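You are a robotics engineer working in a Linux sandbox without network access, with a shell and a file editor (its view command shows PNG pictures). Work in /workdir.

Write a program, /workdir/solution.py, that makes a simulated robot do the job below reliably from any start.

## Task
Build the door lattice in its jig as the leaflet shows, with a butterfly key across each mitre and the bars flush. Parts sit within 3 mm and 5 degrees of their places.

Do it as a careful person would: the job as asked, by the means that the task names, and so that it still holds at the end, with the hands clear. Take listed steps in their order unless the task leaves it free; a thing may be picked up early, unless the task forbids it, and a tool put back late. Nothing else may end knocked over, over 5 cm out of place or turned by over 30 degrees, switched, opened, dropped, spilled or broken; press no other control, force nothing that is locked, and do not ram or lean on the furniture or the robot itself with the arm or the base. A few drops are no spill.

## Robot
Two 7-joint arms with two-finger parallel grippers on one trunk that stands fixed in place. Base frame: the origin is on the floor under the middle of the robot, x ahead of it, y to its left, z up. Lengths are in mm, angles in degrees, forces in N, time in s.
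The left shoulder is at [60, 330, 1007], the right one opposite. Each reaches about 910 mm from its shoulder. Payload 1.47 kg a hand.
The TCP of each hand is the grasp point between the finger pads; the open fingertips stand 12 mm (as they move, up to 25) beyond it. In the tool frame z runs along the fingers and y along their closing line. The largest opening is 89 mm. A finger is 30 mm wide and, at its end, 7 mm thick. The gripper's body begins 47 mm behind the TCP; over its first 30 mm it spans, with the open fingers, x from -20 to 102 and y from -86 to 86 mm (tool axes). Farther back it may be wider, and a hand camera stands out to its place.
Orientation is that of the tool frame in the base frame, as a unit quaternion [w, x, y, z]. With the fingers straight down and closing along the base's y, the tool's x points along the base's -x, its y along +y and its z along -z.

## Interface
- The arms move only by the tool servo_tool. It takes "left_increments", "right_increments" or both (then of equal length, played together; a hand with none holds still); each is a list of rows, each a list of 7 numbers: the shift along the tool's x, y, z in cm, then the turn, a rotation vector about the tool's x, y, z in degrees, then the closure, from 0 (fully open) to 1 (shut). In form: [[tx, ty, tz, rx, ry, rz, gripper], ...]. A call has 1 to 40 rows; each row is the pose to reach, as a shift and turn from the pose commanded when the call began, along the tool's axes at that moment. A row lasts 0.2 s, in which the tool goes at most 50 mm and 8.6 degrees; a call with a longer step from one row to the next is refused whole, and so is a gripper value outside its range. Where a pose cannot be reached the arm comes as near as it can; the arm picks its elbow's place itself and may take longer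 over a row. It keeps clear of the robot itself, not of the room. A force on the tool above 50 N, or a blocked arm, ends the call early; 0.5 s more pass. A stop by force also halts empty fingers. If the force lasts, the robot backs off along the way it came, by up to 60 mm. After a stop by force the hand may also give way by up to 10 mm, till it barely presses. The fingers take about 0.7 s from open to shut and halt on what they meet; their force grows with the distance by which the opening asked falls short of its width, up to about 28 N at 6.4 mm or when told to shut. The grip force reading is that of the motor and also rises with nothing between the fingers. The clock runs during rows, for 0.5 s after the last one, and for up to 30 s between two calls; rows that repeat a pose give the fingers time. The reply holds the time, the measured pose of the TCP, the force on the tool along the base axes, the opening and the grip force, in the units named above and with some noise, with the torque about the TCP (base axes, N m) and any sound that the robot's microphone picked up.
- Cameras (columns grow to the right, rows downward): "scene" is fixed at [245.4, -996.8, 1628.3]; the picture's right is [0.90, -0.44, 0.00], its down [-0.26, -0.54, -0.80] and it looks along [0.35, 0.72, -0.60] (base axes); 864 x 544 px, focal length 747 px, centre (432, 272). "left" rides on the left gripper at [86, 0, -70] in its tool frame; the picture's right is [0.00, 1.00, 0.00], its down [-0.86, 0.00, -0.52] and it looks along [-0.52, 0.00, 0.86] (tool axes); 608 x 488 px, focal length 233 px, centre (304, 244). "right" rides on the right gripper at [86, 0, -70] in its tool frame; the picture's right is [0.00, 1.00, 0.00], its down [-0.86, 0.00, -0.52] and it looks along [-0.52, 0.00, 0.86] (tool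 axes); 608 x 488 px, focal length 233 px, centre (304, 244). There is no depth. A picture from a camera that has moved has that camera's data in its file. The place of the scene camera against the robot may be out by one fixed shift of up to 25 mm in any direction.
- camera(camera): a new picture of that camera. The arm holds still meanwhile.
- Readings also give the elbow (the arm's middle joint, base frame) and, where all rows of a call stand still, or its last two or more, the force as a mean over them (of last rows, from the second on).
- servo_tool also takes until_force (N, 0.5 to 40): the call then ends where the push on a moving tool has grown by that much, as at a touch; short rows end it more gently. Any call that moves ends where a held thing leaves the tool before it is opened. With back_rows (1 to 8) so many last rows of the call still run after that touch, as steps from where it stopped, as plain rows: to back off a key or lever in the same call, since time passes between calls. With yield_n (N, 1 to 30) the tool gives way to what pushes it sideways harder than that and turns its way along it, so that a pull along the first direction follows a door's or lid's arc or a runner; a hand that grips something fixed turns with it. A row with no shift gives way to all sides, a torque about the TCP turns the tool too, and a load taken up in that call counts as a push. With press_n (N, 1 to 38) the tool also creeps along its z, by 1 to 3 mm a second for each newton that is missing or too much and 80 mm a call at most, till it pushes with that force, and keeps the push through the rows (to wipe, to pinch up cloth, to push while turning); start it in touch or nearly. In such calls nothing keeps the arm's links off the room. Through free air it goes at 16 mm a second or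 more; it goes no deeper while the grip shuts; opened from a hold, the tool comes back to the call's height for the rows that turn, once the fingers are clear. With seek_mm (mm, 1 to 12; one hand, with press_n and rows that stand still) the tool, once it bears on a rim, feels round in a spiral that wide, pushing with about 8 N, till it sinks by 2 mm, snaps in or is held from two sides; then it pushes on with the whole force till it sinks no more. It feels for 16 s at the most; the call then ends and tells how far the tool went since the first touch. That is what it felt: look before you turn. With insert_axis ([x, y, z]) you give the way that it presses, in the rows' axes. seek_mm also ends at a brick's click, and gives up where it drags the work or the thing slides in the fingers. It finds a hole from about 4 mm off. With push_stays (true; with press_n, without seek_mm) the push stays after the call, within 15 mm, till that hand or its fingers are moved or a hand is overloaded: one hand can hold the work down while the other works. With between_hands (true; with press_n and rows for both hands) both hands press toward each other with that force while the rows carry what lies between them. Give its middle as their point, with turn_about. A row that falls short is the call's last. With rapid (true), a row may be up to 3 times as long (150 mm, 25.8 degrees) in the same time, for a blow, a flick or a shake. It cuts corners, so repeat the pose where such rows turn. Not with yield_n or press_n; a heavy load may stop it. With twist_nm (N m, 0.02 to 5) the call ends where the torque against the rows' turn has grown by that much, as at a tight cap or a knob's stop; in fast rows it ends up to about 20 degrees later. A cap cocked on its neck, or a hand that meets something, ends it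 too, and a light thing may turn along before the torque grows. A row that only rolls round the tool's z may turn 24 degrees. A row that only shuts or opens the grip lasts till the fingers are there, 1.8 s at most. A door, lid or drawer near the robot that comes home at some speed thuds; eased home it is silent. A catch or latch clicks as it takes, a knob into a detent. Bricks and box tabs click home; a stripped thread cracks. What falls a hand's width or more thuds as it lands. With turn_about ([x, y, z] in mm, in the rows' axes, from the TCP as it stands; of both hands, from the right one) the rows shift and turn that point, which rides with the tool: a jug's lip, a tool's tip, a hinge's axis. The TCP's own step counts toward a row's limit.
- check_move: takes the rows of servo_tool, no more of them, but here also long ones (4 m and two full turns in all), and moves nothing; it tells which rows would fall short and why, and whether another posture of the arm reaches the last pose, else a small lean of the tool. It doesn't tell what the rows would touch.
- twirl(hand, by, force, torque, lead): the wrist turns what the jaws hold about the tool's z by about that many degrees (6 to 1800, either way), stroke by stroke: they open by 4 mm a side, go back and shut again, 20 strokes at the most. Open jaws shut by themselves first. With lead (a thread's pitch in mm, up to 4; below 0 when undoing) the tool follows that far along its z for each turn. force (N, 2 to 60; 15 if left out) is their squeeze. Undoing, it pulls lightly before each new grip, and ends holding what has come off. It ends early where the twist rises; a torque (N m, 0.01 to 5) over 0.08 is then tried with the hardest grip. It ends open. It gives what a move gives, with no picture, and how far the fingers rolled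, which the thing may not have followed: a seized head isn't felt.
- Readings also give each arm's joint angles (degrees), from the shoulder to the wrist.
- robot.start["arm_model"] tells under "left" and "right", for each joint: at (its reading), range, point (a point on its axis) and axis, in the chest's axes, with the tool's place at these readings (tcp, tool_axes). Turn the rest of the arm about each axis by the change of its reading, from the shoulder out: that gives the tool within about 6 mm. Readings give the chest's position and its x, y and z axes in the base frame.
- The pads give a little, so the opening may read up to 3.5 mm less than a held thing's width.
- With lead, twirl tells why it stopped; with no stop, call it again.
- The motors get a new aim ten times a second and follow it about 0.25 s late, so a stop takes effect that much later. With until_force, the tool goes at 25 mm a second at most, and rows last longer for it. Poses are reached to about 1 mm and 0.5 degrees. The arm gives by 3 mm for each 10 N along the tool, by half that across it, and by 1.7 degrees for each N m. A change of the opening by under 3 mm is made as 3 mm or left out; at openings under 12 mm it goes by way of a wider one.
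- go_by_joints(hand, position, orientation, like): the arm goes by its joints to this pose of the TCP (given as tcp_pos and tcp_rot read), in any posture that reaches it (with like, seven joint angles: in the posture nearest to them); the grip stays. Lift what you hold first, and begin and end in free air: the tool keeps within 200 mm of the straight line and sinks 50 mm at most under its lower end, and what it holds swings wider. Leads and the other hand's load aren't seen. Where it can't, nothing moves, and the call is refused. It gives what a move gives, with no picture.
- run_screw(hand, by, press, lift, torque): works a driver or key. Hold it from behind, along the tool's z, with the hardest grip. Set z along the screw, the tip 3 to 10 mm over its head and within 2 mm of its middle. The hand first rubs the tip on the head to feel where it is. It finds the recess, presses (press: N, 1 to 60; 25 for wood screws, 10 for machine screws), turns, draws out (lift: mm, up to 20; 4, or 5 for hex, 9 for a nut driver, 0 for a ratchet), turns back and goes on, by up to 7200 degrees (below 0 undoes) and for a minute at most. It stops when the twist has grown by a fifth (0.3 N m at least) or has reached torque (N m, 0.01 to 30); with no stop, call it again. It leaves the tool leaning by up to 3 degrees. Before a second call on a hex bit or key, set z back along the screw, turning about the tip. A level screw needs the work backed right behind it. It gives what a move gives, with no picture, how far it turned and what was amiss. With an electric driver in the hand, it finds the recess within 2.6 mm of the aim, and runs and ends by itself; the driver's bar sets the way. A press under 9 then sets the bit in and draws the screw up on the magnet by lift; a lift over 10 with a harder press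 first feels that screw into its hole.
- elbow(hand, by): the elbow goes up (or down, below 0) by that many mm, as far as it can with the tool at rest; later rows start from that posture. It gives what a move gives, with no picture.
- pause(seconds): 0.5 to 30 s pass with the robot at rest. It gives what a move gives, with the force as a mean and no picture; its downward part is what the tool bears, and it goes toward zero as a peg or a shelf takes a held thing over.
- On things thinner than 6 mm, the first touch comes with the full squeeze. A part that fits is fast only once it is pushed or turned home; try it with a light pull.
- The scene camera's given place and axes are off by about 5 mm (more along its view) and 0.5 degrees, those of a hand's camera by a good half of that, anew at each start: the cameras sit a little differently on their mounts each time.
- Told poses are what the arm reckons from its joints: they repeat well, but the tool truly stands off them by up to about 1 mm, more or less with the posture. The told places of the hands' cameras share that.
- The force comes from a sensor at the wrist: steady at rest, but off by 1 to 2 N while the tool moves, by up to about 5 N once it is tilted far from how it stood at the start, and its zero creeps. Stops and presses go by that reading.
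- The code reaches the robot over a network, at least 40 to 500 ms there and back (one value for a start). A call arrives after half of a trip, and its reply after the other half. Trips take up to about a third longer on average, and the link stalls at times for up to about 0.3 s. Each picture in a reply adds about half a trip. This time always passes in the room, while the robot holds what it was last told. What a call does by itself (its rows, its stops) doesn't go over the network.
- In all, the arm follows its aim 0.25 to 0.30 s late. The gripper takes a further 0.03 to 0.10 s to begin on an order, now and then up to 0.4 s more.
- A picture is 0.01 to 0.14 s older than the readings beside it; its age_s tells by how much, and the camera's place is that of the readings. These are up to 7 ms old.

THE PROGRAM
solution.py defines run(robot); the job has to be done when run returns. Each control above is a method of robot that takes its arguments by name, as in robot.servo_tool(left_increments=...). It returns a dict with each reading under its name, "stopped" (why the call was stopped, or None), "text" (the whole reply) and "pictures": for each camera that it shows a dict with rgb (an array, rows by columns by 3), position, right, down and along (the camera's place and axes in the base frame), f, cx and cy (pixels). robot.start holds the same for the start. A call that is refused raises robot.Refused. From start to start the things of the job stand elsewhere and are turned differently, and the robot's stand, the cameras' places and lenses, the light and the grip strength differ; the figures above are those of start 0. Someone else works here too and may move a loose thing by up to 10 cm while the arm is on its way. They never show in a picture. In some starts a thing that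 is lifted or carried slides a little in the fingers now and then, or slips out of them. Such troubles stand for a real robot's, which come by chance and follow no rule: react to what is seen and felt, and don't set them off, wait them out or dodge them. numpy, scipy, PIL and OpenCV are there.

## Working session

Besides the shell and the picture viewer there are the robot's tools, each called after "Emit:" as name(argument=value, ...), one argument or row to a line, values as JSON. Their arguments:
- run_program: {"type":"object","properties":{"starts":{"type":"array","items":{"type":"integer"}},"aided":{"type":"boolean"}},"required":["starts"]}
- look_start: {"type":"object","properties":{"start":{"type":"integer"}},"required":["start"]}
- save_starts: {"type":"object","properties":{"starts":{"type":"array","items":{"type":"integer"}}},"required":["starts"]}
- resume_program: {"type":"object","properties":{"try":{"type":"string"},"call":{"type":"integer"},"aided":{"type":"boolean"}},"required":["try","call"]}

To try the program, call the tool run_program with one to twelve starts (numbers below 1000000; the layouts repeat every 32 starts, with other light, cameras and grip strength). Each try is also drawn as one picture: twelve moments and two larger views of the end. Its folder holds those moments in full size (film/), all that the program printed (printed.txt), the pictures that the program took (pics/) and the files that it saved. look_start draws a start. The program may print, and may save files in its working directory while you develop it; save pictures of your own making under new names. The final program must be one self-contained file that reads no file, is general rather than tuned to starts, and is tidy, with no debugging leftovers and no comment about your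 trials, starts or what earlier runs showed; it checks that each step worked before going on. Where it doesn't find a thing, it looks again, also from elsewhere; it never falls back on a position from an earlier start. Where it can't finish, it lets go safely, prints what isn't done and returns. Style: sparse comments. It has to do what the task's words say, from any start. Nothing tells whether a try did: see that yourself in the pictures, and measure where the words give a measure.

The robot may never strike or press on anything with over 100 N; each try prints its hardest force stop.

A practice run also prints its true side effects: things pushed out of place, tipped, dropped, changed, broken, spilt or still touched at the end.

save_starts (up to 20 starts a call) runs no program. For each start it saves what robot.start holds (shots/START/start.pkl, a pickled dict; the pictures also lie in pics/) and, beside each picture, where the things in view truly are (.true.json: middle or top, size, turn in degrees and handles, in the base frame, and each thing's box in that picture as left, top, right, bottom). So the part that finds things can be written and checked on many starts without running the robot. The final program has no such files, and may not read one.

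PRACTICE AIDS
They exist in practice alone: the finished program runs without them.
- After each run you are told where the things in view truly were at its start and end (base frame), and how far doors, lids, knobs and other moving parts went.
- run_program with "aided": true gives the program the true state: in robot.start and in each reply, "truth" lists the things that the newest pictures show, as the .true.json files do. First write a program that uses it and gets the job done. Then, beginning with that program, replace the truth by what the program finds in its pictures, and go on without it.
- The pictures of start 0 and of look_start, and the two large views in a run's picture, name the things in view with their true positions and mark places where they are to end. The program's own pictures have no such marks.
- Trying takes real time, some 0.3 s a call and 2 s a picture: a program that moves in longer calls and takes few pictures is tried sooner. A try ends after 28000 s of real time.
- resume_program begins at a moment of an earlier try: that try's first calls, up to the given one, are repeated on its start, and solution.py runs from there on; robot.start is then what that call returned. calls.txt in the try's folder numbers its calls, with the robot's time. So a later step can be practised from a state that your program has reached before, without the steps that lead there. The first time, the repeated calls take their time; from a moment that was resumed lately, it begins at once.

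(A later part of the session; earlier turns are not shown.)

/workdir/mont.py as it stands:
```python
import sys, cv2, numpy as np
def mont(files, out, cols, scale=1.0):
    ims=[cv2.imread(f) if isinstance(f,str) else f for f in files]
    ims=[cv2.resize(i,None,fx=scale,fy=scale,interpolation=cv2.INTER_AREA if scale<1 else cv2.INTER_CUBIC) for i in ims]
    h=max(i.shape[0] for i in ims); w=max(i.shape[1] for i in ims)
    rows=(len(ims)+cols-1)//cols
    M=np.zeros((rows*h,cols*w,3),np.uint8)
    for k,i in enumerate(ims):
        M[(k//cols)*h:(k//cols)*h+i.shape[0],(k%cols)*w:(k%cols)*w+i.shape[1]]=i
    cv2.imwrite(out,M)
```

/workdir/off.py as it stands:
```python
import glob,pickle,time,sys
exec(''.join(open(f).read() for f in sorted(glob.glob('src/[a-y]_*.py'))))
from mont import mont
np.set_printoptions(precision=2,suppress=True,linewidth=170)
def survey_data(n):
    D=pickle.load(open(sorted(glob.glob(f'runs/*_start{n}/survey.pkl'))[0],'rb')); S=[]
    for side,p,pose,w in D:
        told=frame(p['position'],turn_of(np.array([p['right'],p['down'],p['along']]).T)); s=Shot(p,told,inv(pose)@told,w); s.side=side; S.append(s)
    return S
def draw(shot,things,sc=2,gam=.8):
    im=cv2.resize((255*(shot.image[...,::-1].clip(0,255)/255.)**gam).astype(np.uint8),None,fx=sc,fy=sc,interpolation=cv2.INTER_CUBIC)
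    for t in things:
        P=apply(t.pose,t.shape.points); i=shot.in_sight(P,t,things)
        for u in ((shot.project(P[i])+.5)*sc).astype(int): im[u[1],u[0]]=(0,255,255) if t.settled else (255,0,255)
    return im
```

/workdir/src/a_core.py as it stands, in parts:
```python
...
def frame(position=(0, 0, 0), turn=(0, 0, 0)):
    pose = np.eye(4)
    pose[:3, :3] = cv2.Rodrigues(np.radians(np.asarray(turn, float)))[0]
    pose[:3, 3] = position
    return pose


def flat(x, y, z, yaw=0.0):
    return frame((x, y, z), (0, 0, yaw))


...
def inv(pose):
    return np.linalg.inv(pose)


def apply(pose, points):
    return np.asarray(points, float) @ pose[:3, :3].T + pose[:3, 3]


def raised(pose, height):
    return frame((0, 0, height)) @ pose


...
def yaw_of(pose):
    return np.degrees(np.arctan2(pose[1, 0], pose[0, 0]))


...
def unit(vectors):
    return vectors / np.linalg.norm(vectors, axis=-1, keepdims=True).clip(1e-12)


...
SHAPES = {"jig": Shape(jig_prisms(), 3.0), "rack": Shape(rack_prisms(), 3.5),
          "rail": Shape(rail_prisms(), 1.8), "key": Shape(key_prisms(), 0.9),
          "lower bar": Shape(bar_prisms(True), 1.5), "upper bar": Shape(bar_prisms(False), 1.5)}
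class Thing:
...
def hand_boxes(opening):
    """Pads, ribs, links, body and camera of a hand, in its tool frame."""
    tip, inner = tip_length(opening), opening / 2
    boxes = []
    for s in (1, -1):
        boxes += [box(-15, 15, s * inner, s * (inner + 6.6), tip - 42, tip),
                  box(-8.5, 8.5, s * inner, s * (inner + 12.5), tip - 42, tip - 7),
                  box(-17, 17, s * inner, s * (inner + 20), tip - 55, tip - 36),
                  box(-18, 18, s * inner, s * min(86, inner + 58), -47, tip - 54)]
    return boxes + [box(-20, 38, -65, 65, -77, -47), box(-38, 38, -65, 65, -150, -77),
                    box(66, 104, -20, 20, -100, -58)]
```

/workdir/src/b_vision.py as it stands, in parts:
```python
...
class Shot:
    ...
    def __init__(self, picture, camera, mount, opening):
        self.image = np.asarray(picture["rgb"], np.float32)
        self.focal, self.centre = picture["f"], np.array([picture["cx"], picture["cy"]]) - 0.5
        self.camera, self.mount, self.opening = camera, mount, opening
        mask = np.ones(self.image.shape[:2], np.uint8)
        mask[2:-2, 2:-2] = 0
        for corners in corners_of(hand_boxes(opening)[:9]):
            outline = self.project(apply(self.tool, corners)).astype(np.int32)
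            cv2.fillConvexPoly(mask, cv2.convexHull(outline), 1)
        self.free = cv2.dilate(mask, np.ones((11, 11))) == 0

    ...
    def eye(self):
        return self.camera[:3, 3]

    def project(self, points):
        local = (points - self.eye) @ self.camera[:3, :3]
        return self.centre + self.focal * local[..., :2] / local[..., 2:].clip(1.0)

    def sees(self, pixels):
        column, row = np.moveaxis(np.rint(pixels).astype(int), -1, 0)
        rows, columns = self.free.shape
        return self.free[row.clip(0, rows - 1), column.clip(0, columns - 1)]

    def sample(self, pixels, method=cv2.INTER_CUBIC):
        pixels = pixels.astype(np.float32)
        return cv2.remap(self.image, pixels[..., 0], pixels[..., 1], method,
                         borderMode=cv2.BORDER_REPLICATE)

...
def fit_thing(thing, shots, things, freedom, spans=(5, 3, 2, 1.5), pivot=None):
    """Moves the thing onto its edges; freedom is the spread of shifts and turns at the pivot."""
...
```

View /workdir/tmp/a.png

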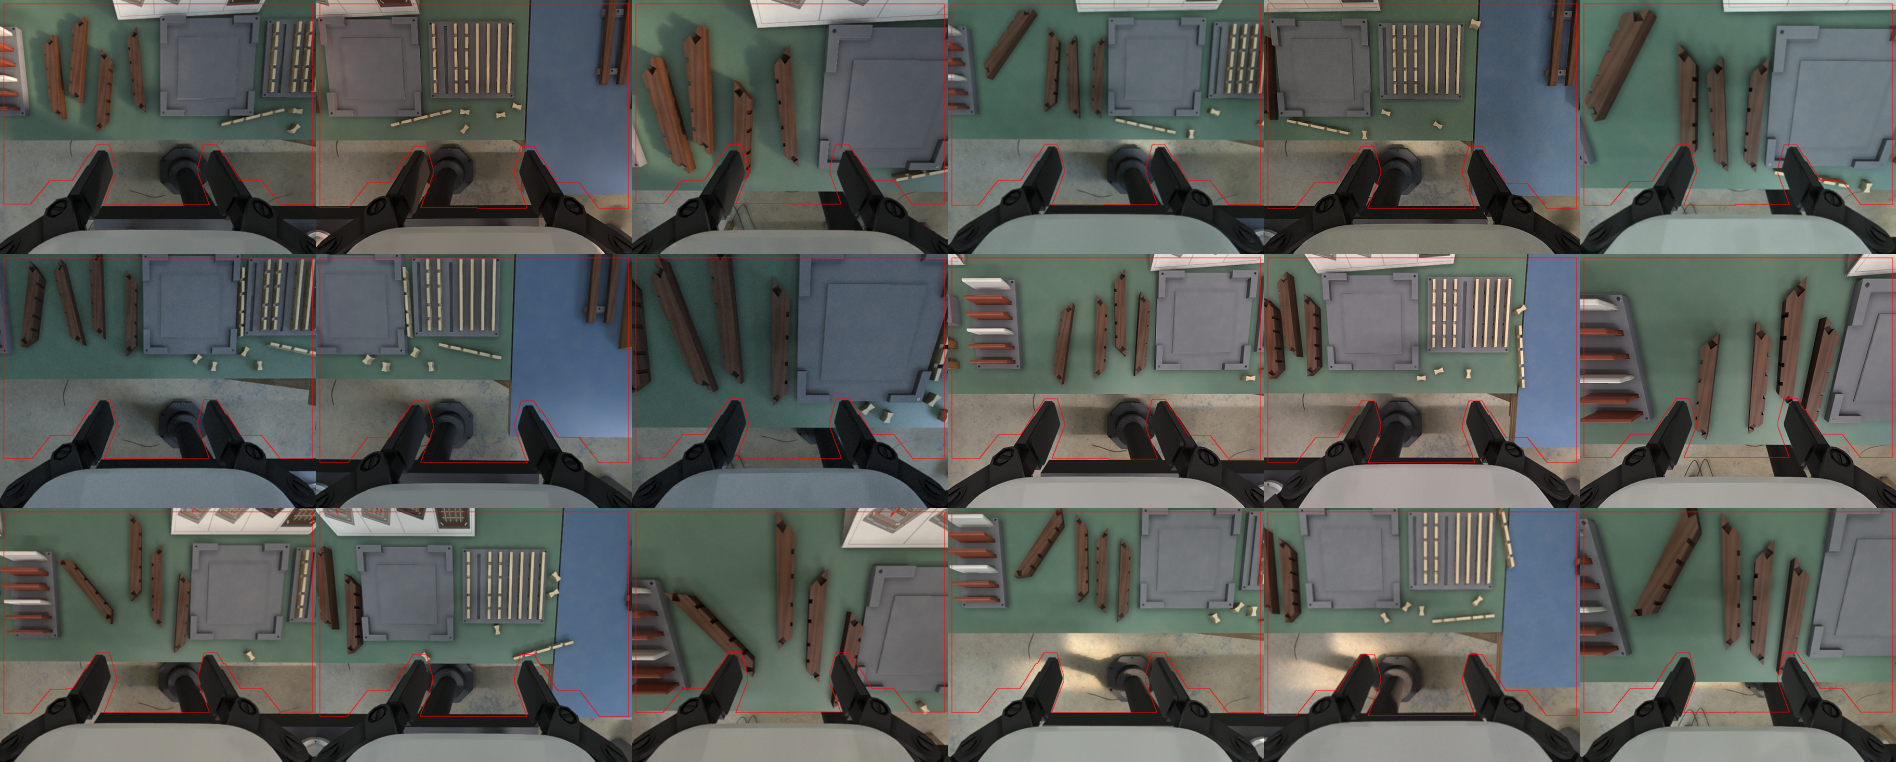

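```bash
cd /workdir; sed -i 's/box(-20, 38, -65, 65, -77, -47)/box(-24, 28, -65, 65, -77, -47)/' src/a_core.py
sed -i 's/        self.camera, self.mount, self.opening = camera, mount, opening/&\n        self.grey = np.ones(3)/' src/b_vision.py
cat > src/c_find.py <<'E'


# Finding things

def tint(kind, colours):
    """From 0 to 1: how well colours, taken relative to the jig's grey, suit the kind."""
    red, green, blue = np.moveaxis(np.log(colours.clip(1e-3)), -1, 0)

    def ramp(value, low, high):
        return np.clip((value - low) / (high - low), 0, 1)

    if kind in ("jig", "rack"):
        return ramp(red + blue - 2 * green, -0.5, 0.0) * ramp(blue - red, 0.75, 0.45)
    if kind == "rail":
        return ramp(red - green, 0.14, 0.28)
    return ramp(red - blue, 0.08, 0.22) * ramp(red - green, -0.12, 0.0) * ramp(green, -0.35, 0.15)


class TopView:
    """The pictures, laid together on a level plane."""

    def __init__(self, shots, kind, centre, half, height, cell):
        self.cell, self.origin = cell, np.subtract(centre, half)
        xs, ys = (np.arange(c - h, c + h, cell) for c, h in zip(centre, half))
        grid = np.stack([*np.meshgrid(xs, ys, indexing="ij"), np.full((len(xs), len(ys)), height)], -1)
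        layers, total = np.zeros((*grid.shape[:2], 3)), np.zeros(grid.shape[:2])
        for shot in shots:
            pixels = shot.project(grid)
            weight = shot.sees(pixels) * (-unit(grid - shot.eye)[..., 2]) ** 6
            if not weight.any():
                continue
            colours = shot.sample(pixels, cv2.INTER_LINEAR)
            smooth = cv2.GaussianBlur(np.log(colours + 15), (0, 0), 0.9)
            slope = (cv2.Sobel(smooth, -1, 0, 1) + 1j * cv2.Sobel(smooth, -1, 1, 0)) / 8
            doubled = (slope ** 2).sum(2)
            doubled /= np.abs(doubled) + 0.03 ** 2
            layers += weight[..., None] * np.dstack([tint(kind, colours / shot.grey), doubled.real, doubled.imag])
            total += weight
        layers /= total[..., None].clip(1e-9)
        self.tint, self.edges = layers[..., 0].astype(np.float32), layers[..., 1] + 1j * layers[..., 2]

    def at(self, layer, points):
        index = np.rint((points - self.origin) / self.cell).astype(int).clip(0, np.array(layer.shape) - 1)
        return layer[index[..., 0], index[..., 1]]


def footprint(shape, pose, cell, half):
    image = np.zeros((2 * half + 1, 2 * half + 1), np.uint8)
    for corners in apply(pose, shape.corners):
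        outline = np.rint((corners[:, 1::-1] / cell + half) * 16).astype(np.int32)
        cv2.fillConvexPoly(image, cv2.convexHull(outline), 1, shift=4)
    return image


def likely_places(view, shape, lying, taken, most):
    """Places and yaws where a patch of the right tint has the thing's outline."""
    radius = np.linalg.norm(apply(lying, shape.hull)[:, :2], axis=1).max()
    half = int(radius / view.cell) + 4
    free = view.tint.copy()
    for thing in taken:
        outline = (apply(thing.pose, thing.shape.hull)[:, :2] - view.origin)[:, ::-1] / view.cell
        cv2.fillConvexPoly(free, cv2.convexHull(np.rint(outline).astype(np.int32)), 0)
    best, yaws = np.zeros(free.shape), np.zeros(free.shape)
    for yaw in np.arange(-90, 90, 4 if radius > 50 else 15):
        inside = footprint(shape, flat(0, 0, 0, yaw) @ lying, view.cell, half)
        ring = cv2.dilate(inside, np.ones((5, 5))) - inside
        score = cv2.filter2D(free, -1, (inside / inside.sum() - 0.7 * ring / ring.sum()).astype(np.float32),
                             borderType=cv2.BORDER_CONSTANT)
        yaws[score > best] = yaw
        best = np.maximum(best, score)
    cells = np.dstack([*np.indices(best.shape), np.zeros(best.shape)]) * view.cell + (*view.origin, 0)
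    size = np.abs(apply(lying, shape.hull)).max(0)[:2]
    for _ in range(most):
        peak = np.unravel_index(best.argmax(), best.shape)
        if best[peak] < 0.22:
            return
        place = flat(*cells[peak], yaws[peak])
        yield place
        best[(np.abs(apply(inv(place), cells)[..., :2]) < size + 7).all(2)] = 0


def snap_to_edges(shots, kind, place, lying):
    """The pose near this place at which the outline of the top face meets most edges."""
    shape = SHAPES[kind]
    points, tangents = apply(lying, shape.points), shape.tangents @ lying[:3, :3].T
    top = np.flatnonzero((points[:, 2] > points[:, 2].max() - (4 if kind == "key" else 1))
                         & (np.abs(tangents[:, 2]) < 0.5))
    top = top[::1 + len(top) // 300]
    points, doubled = points[top], -(tangents[top, 0] + 1j * tangents[top, 1]) ** 2
    crosswise = np.abs(tangents[top, 0]) < 0.9
    weights = np.where(crosswise, 1 / max(crosswise.sum(), 1), 1 / max((~crosswise).sum(), 1))
    radius = np.linalg.norm(points[:, :2], axis=1).max()
    half = np.abs(points @ place[:3, :3].T).max(0)[:2] + 25
    view = TopView(shots, kind, place[:2, 3], half, place[2, 3] + points[:, 2].mean(), 1.0)
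    shifts = np.array(list(itertools.product(range(-12, 13), range(-7, 8), [0]))) @ place[:3, :3].T
    yaws = np.arange(-5, 5.1, 0.5) if radius > 50 else np.arange(-90, 90, 4.0)
    if kind == "rail" or (radius > 50 and lying[2, 2] < 0.9):
        yaws = np.r_[yaws, yaws + 180]
    options = []
    for yaw in yaws:
        pose = place @ flat(0, 0, 0, yaw)
        edges = view.at(view.edges, (apply(pose, points) + shifts[:, None])[..., :2])
        scores = (edges @ (weights * np.conj(doubled * np.exp(2j * np.radians(yaw_of(pose)))))).real
        options.append((scores.max(), frame(shifts[scores.argmax()]) @ pose @ lying))
    return max(options, key=lambda option: option[0])[1]


def nearest_shots(shots, thing, count):
    points = apply(thing.pose, thing.shape.points[::10])

    def worth(shot):
        return np.mean(shot.sees(shot.project(points)) / np.linalg.norm(points - shot.eye, axis=1) ** 3)

    return sorted(shots, key=worth, reverse=True)[:count]


def find(kind, count, shots, things, centre, half, level, lying=np.eye(4), tries=6):
    """Up to count things of a kind, other than those known, that rest at this level."""
    shape, found = SHAPES[kind], []
    fixture = kind in ("jig", "rack")
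    view = TopView(shots, kind, centre, half, level + apply(lying, shape.hull)[:, 2].max(),
                   4.0 if fixture else 2.5)
    taken = [t for t in things if fixture or t.kind not in ("jig", "rack")]
    taken = [t for t in taken if apply(t.pose, t.shape.hull)[:, 2].max() > level + 3]
    for place in likely_places(view, shape, lying, taken, count + tries):
        place = raised(place, level)
        thing = Thing(kind, place @ lying)
        near = nearest_shots(shots, thing, 3)
        thing.pose = snap_to_edges(near, kind, place, lying)
        thing.support = fit_thing(thing, near, things + found, (9, 9, 1.0, 0, 0, 9), spans=(4, 3, 2, 1.5))
        if thing.support > 0.5:
            found.append(thing)
        else: print('  reject', kind, thing.pose[:3,3], round(thing.support,2))  # DBG
        if len(found) == count:
            break
    return found
E
cat > t1.py <<'E'
from off import *
for n in map(int,sys.argv[1:]):
    S=survey_data(n); out=f'{n}'
    for s in S[:2]:
        t=time.time(); f=find('jig',1,[s],[],(650,0),(350,600),740)
        out+=' | '+' '.join(f'{j.pose[:3,3]} {yaw_of(j.pose):.1f} {j.support:.2f}' for j in f)+f' {time.time()-t:.1f}s'
    print(out)
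E
export OMP_NUM_THREADS=1 OPENBLAS_NUM_THREADS=1; python3 t1.py $(seq 0 15) > tmp/o1 & python3 t1.py $(seq 16 31) > tmp/o2; wait; cat tmp/o1 tmp/o2
```

```text
  reject jig [697.72  78.46 738.67] 0.42
  reject jig [725.68 -94.44 739.72] 0.24
  reject jig [ 414.3  -123.41  739.66] 0.19
  reject jig [412.37 236.53 739.9 ] 0.22
  reject jig [707.12 435.95 739.86] 0.12
  reject jig [710.23 275.69 739.66] 0.21
  reject jig [445.6  441.48 739.93] 0.19
0 |  1.0s | [725.76  78.81 743.47] 0.1 0.80 0.3s
1 | [670.54  27.24 737.67] -90.1 0.98 0.3s | [670.25  28.08 737.69] -90.0 0.95 0.2s
2 | [620.35 132.02 744.53] -90.3 1.00 0.2s | [625.63 128.15 743.  ] -90.2 0.91 0.2s
3 | [668.81  30.01 736.27] -90.2 0.96 0.2s | [669.39  27.81 733.54] -90.3 0.94 0.2s
  reject jig [713.55  30.69 738.94] 0.31
  reject jig [ 705.47 -290.36  743.43] 0.16
  reject jig [ 426.02 -222.98  740.21] 0.17
  reject jig [ 698.17 -471.1   740.02] 0.07
  reject jig [402.87 123.12 740.  ] 0.07
  reject jig [ 716.16 -139.89  739.14] 0.09
  reject jig [ 447.21 -467.71  739.9 ] 0.06
4 | [716.86  29.86 735.81] -90.0 1.00 0.3s |  0.8s
5 | [622.75 -19.08 740.12] -90.1 1.00 0.2s | [619.55 -22.08 737.15] -90.4 1.00 0.2s
6 | [721.56 -73.62 740.47] -89.8 1.00 0.2s | [718.12 -71.21 739.36] -89.9 1.00 0.2s
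  reject jig [722.8  -90.48 740.14] 0.14
  reject jig [710.66  42.89 740.12] 0.1
  reject jig [446.3  240.48 740.09] 0.16
  reject jig [ 450.59 -128.46  740.03] 0.05
  reject jig [672.44 465.58 740.03] 0.1
  reject jig [569.69  12.57 739.98] 0.12
  reject jig [699.32 194.88 739.96] 0.06
  reject jig [699.37 -12.54 740.54] 0.32
  reject jig [ 707.19 -333.79  739.47] 0.23
  reject jig [ 711.76 -182.68  739.55] 0.19
  reject jig [ 710.02 -495.81  739.99] 0.21
  reject jig [ 430.88 -217.44  740.47] 0.2
  reject jig [449.82 128.22 740.2 ] 0.18
  reject jig [702.2  131.12 740.73] 0.18
7 |  0.9s |  0.8s
8 | [670.46  34.28 742.36] -90.1 0.90 0.2s | [674.27  29.58 735.9 ] 0.1 0.98 0.3s
9 | [622.05  82.81 742.16] -90.2 0.95 0.3s | [620.33  75.25 736.48] -90.1 0.93 0.3s
  reject jig [698.37  77.17 743.31] 0.13
  reject jig [711.78 -81.31 740.19] 0.22
  reject jig [431.09 237.22 740.03] 0.18
  reject jig [ 401.75 -118.67  739.99] 0.07
  reject jig [619.67 487.79 739.98] 0.07
  reject jig [545.52  73.29 739.85] 0.15
  reject jig [704.42 258.14 740.28] 0.19
  reject jig [700.65  80.23 741.74] 0.16
  reject jig [ 719.19 -470.02  740.46] 0.07
  reject jig [ 709.18 -248.71  740.26] 0.14
  reject jig [ 431.98 -217.82  740.02] 0.17
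  reject jig [ 476.94 -486.91  740.04] 0.03
  reject jig [449.68 142.63 740.11] 0.14
  reject jig [708.81 -92.48 740.04] 0.23
10 |  0.9s |  0.9s
11 | [624.19 -21.23 738.46] -89.9 0.99 0.2s | [618.75 -22.7  738.67] -89.7 0.99 0.3s
12 | [616.85  29.74 741.56] -90.1 0.98 0.2s | [620.03  29.06 738.38] -90.1 1.00 0.2s
13 | [670.85  78.35 734.76] -0.0 0.97 0.3s | [675.21  77.57 740.56] -90.1 0.98 0.3s
  reject jig [703.88 -74.44 733.3 ] 0.21
  reject jig [ 710.63 -462.93  739.98] 0.07
  reject jig [437.23 120.46 740.36] 0.13
  reject jig [ 435.12 -237.48  740.38] 0.24
  reject jig [717.    84.83 740.14] 0.14
  reject jig [ 703.44 -241.51  740.01] 0.17
  reject jig [ 430.32 -469.78  740.03] 0.02
14 | [671.37 -71.8  741.73] -0.1 0.99 0.3s |  0.9s
15 | [569.45 -22.36 739.2 ] -90.0 0.99 0.2s | [571.92 -21.41 740.98] -89.9 1.00 0.2s
  reject jig [701.35  29.36 740.56] 0.34
  reject jig [ 708.53 -120.13  739.9 ] 0.08
  reject jig [ 414.69 -124.5   740.14] 0.08
  reject jig [709.88 195.37 740.31] 0.1
  reject jig [421.84 244.46 740.12] 0.1
  reject jig [706.67 411.55 739.98] 0.03
  reject jig [430.65 456.01 739.93] 0.09
  reject jig [706.72  24.51 738.66] 0.27
  reject jig [ 709.57 -306.5   740.03] 0.15
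  reject jig [ 709.54 -449.29  739.59] 0.13
  reject jig [ 427.11 -227.56  739.94] 0.2
  reject jig [437.42 115.04 740.03] 0.11
  reject jig [ 452.59 -471.08  739.94] 0.06
  reject jig [ 726.65 -149.85  739.36] 0.33
16 |  0.9s |  0.8s
  reject jig [675.22 116.84 739.99] 0.46
  reject jig [ 711.16 -164.74  741.17] 0.15
  reject jig [ 715.52 -474.48  740.55] 0.03
  reject jig [433.91 127.54 740.05] 0.18
  reject jig [ 438.48 -209.82  740.24] 0.09
  reject jig [ 449.03 -472.02  739.99] 0.02
  reject jig [821.47  92.57 740.  ] 0.04
17 | [669.31 127.31 741.51] -90.2 0.99 0.2s |  0.8s
18 | [724.35  26.74 741.9 ] -89.6 1.00 0.2s | [722.34  25.79 736.84] -89.8 0.96 0.2s
19 | [670.43 -21.18 743.99] -90.0 1.00 0.2s | [677.08 -16.52 738.39] -90.0 1.00 0.2s
  reject jig [703.02  75.91 739.96] 0.36
  reject jig [ 703.94 -463.63  740.32] 0.09
  reject jig [409.98 122.13 739.97] 0.09
  reject jig [ 445.93 -246.4   740.16] 0.24
  reject jig [ 703.65 -213.79  740.63] 0.24
  reject jig [ 439.02 -459.53  740.06] 0.08
  reject jig [427.2  -77.12 740.03] 0.11
20 | [719.12  78.14 745.61] -90.3 1.00 0.3s |  0.9s
21 | [673.23 -22.23 742.9 ] -90.1 1.00 0.2s | [669.63 -19.7  738.34] -89.6 0.90 0.2s
22 | [672.23  76.16 739.55] -90.2 1.00 0.3s | [672.72  77.06 739.33] -90.2 1.00 0.3s
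23 | [671.31  79.21 737.3 ] -90.0 1.00 0.3s | [668.37  76.57 735.15] -90.5 0.95 0.3s
  reject jig [702.93 -22.48 740.54] 0.29
  reject jig [ 708.79 -311.48  741.43] 0.15
  reject jig [708.76 127.23 739.97] 0.07
  reject jig [425.07 130.82 740.01] 0.07
  reject jig [ 426.69 -238.68  740.09] 0.18
  reject jig [ 714.02 -468.03  739.5 ] 0.1
  reject jig [ 447.61 -447.83  740.01] 0.03
24 | [720.92 -22.25 744.83] 0.0 0.92 0.2s |  0.8s
25 | [622.53  81.52 740.72] -90.2 1.00 0.3s | [621.65  79.7  743.57] -90.1 1.00 0.3s
  reject jig [701.24 -21.91 740.41] 0.35
  reject jig [ 408.99 -121.64  740.25] 0.1
  reject jig [429.58 225.86 739.85] 0.17
  reject jig [702.25 173.8  739.61] 0.18
  reject jig [ 708.54 -164.01  740.06] 0.05
  reject jig [710.11 469.14 740.14] 0.14
  reject jig [425.34 455.52 739.95] 0.12
26 |  0.8s | [722.56 -16.27 738.55] -89.9 1.00 0.3s
  reject jig [698.18  37.23 740.16] 0.17
  reject jig [ 697.54 -110.43  740.6 ] 0.08
  reject jig [ 451.43 -149.54  740.01] 0.07
  reject jig [544.51  33.54 740.16] 0.19
  reject jig [439.18 239.26 739.93] 0.08
  reject jig [708.98 192.91 739.75] 0.12
  reject jig [646.78 405.49 740.  ] 0.04
27 |  0.8s | [621.22  27.94 741.11] -90.2 0.79 0.2s
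28 | [717.66  79.38 743.46] -89.9 1.00 0.2s | [721.8   75.89 737.42] -90.1 1.00 0.3s
  reject jig [702.87 129.71 737.85] 0.39
  reject jig [724.14 -81.84 739.51] 0.3
  reject jig [ 438.2  -121.1   740.04] 0.27
  reject jig [709.47 276.08 741.04] 0.15
  reject jig [422.06 239.23 740.13] 0.17
  reject jig [440.17 446.55 739.88] 0.15
  reject jig [712.21 470.39 739.97] 0.11
  reject jig [722.29 100.75 740.29] 0.34
  reject jig [ 708.69 -187.32  739.91] 0.12
  reject jig [ 446.09 -225.28  740.11] 0.06
  reject jig [416.71 127.46 739.96] 0.1
  reject jig [ 709.24 -476.19  740.98] 0.03
  reject jig [ 438.11 -468.17  740.04] 0.08
  reject jig [424.31 -79.27 739.92] 0.16
29 |  0.9s |  0.8s
  reject jig [704.73  28.47 740.48] 0.31
  reject jig [ 717.62 -294.46  741.77] 0.13
  reject jig [433.3  126.06 739.94] 0.07
  reject jig [ 434.53 -224.69  740.33] 0.25
  reject jig [ 700.98 -445.39  739.99] 0.13
  reject jig [ 725.48 -145.58  740.8 ] 0.36
  reject jig [ 449.29 -455.42  739.97] 0.09
30 | [719.19  32.45 738.09] -90.1 0.94 0.3s |  0.9s
31 | [624.72  76.59 746.1 ] -89.9 1.00 0.2s | [621.47  76.78 740.96] -90.1 0.99 0.2s
```

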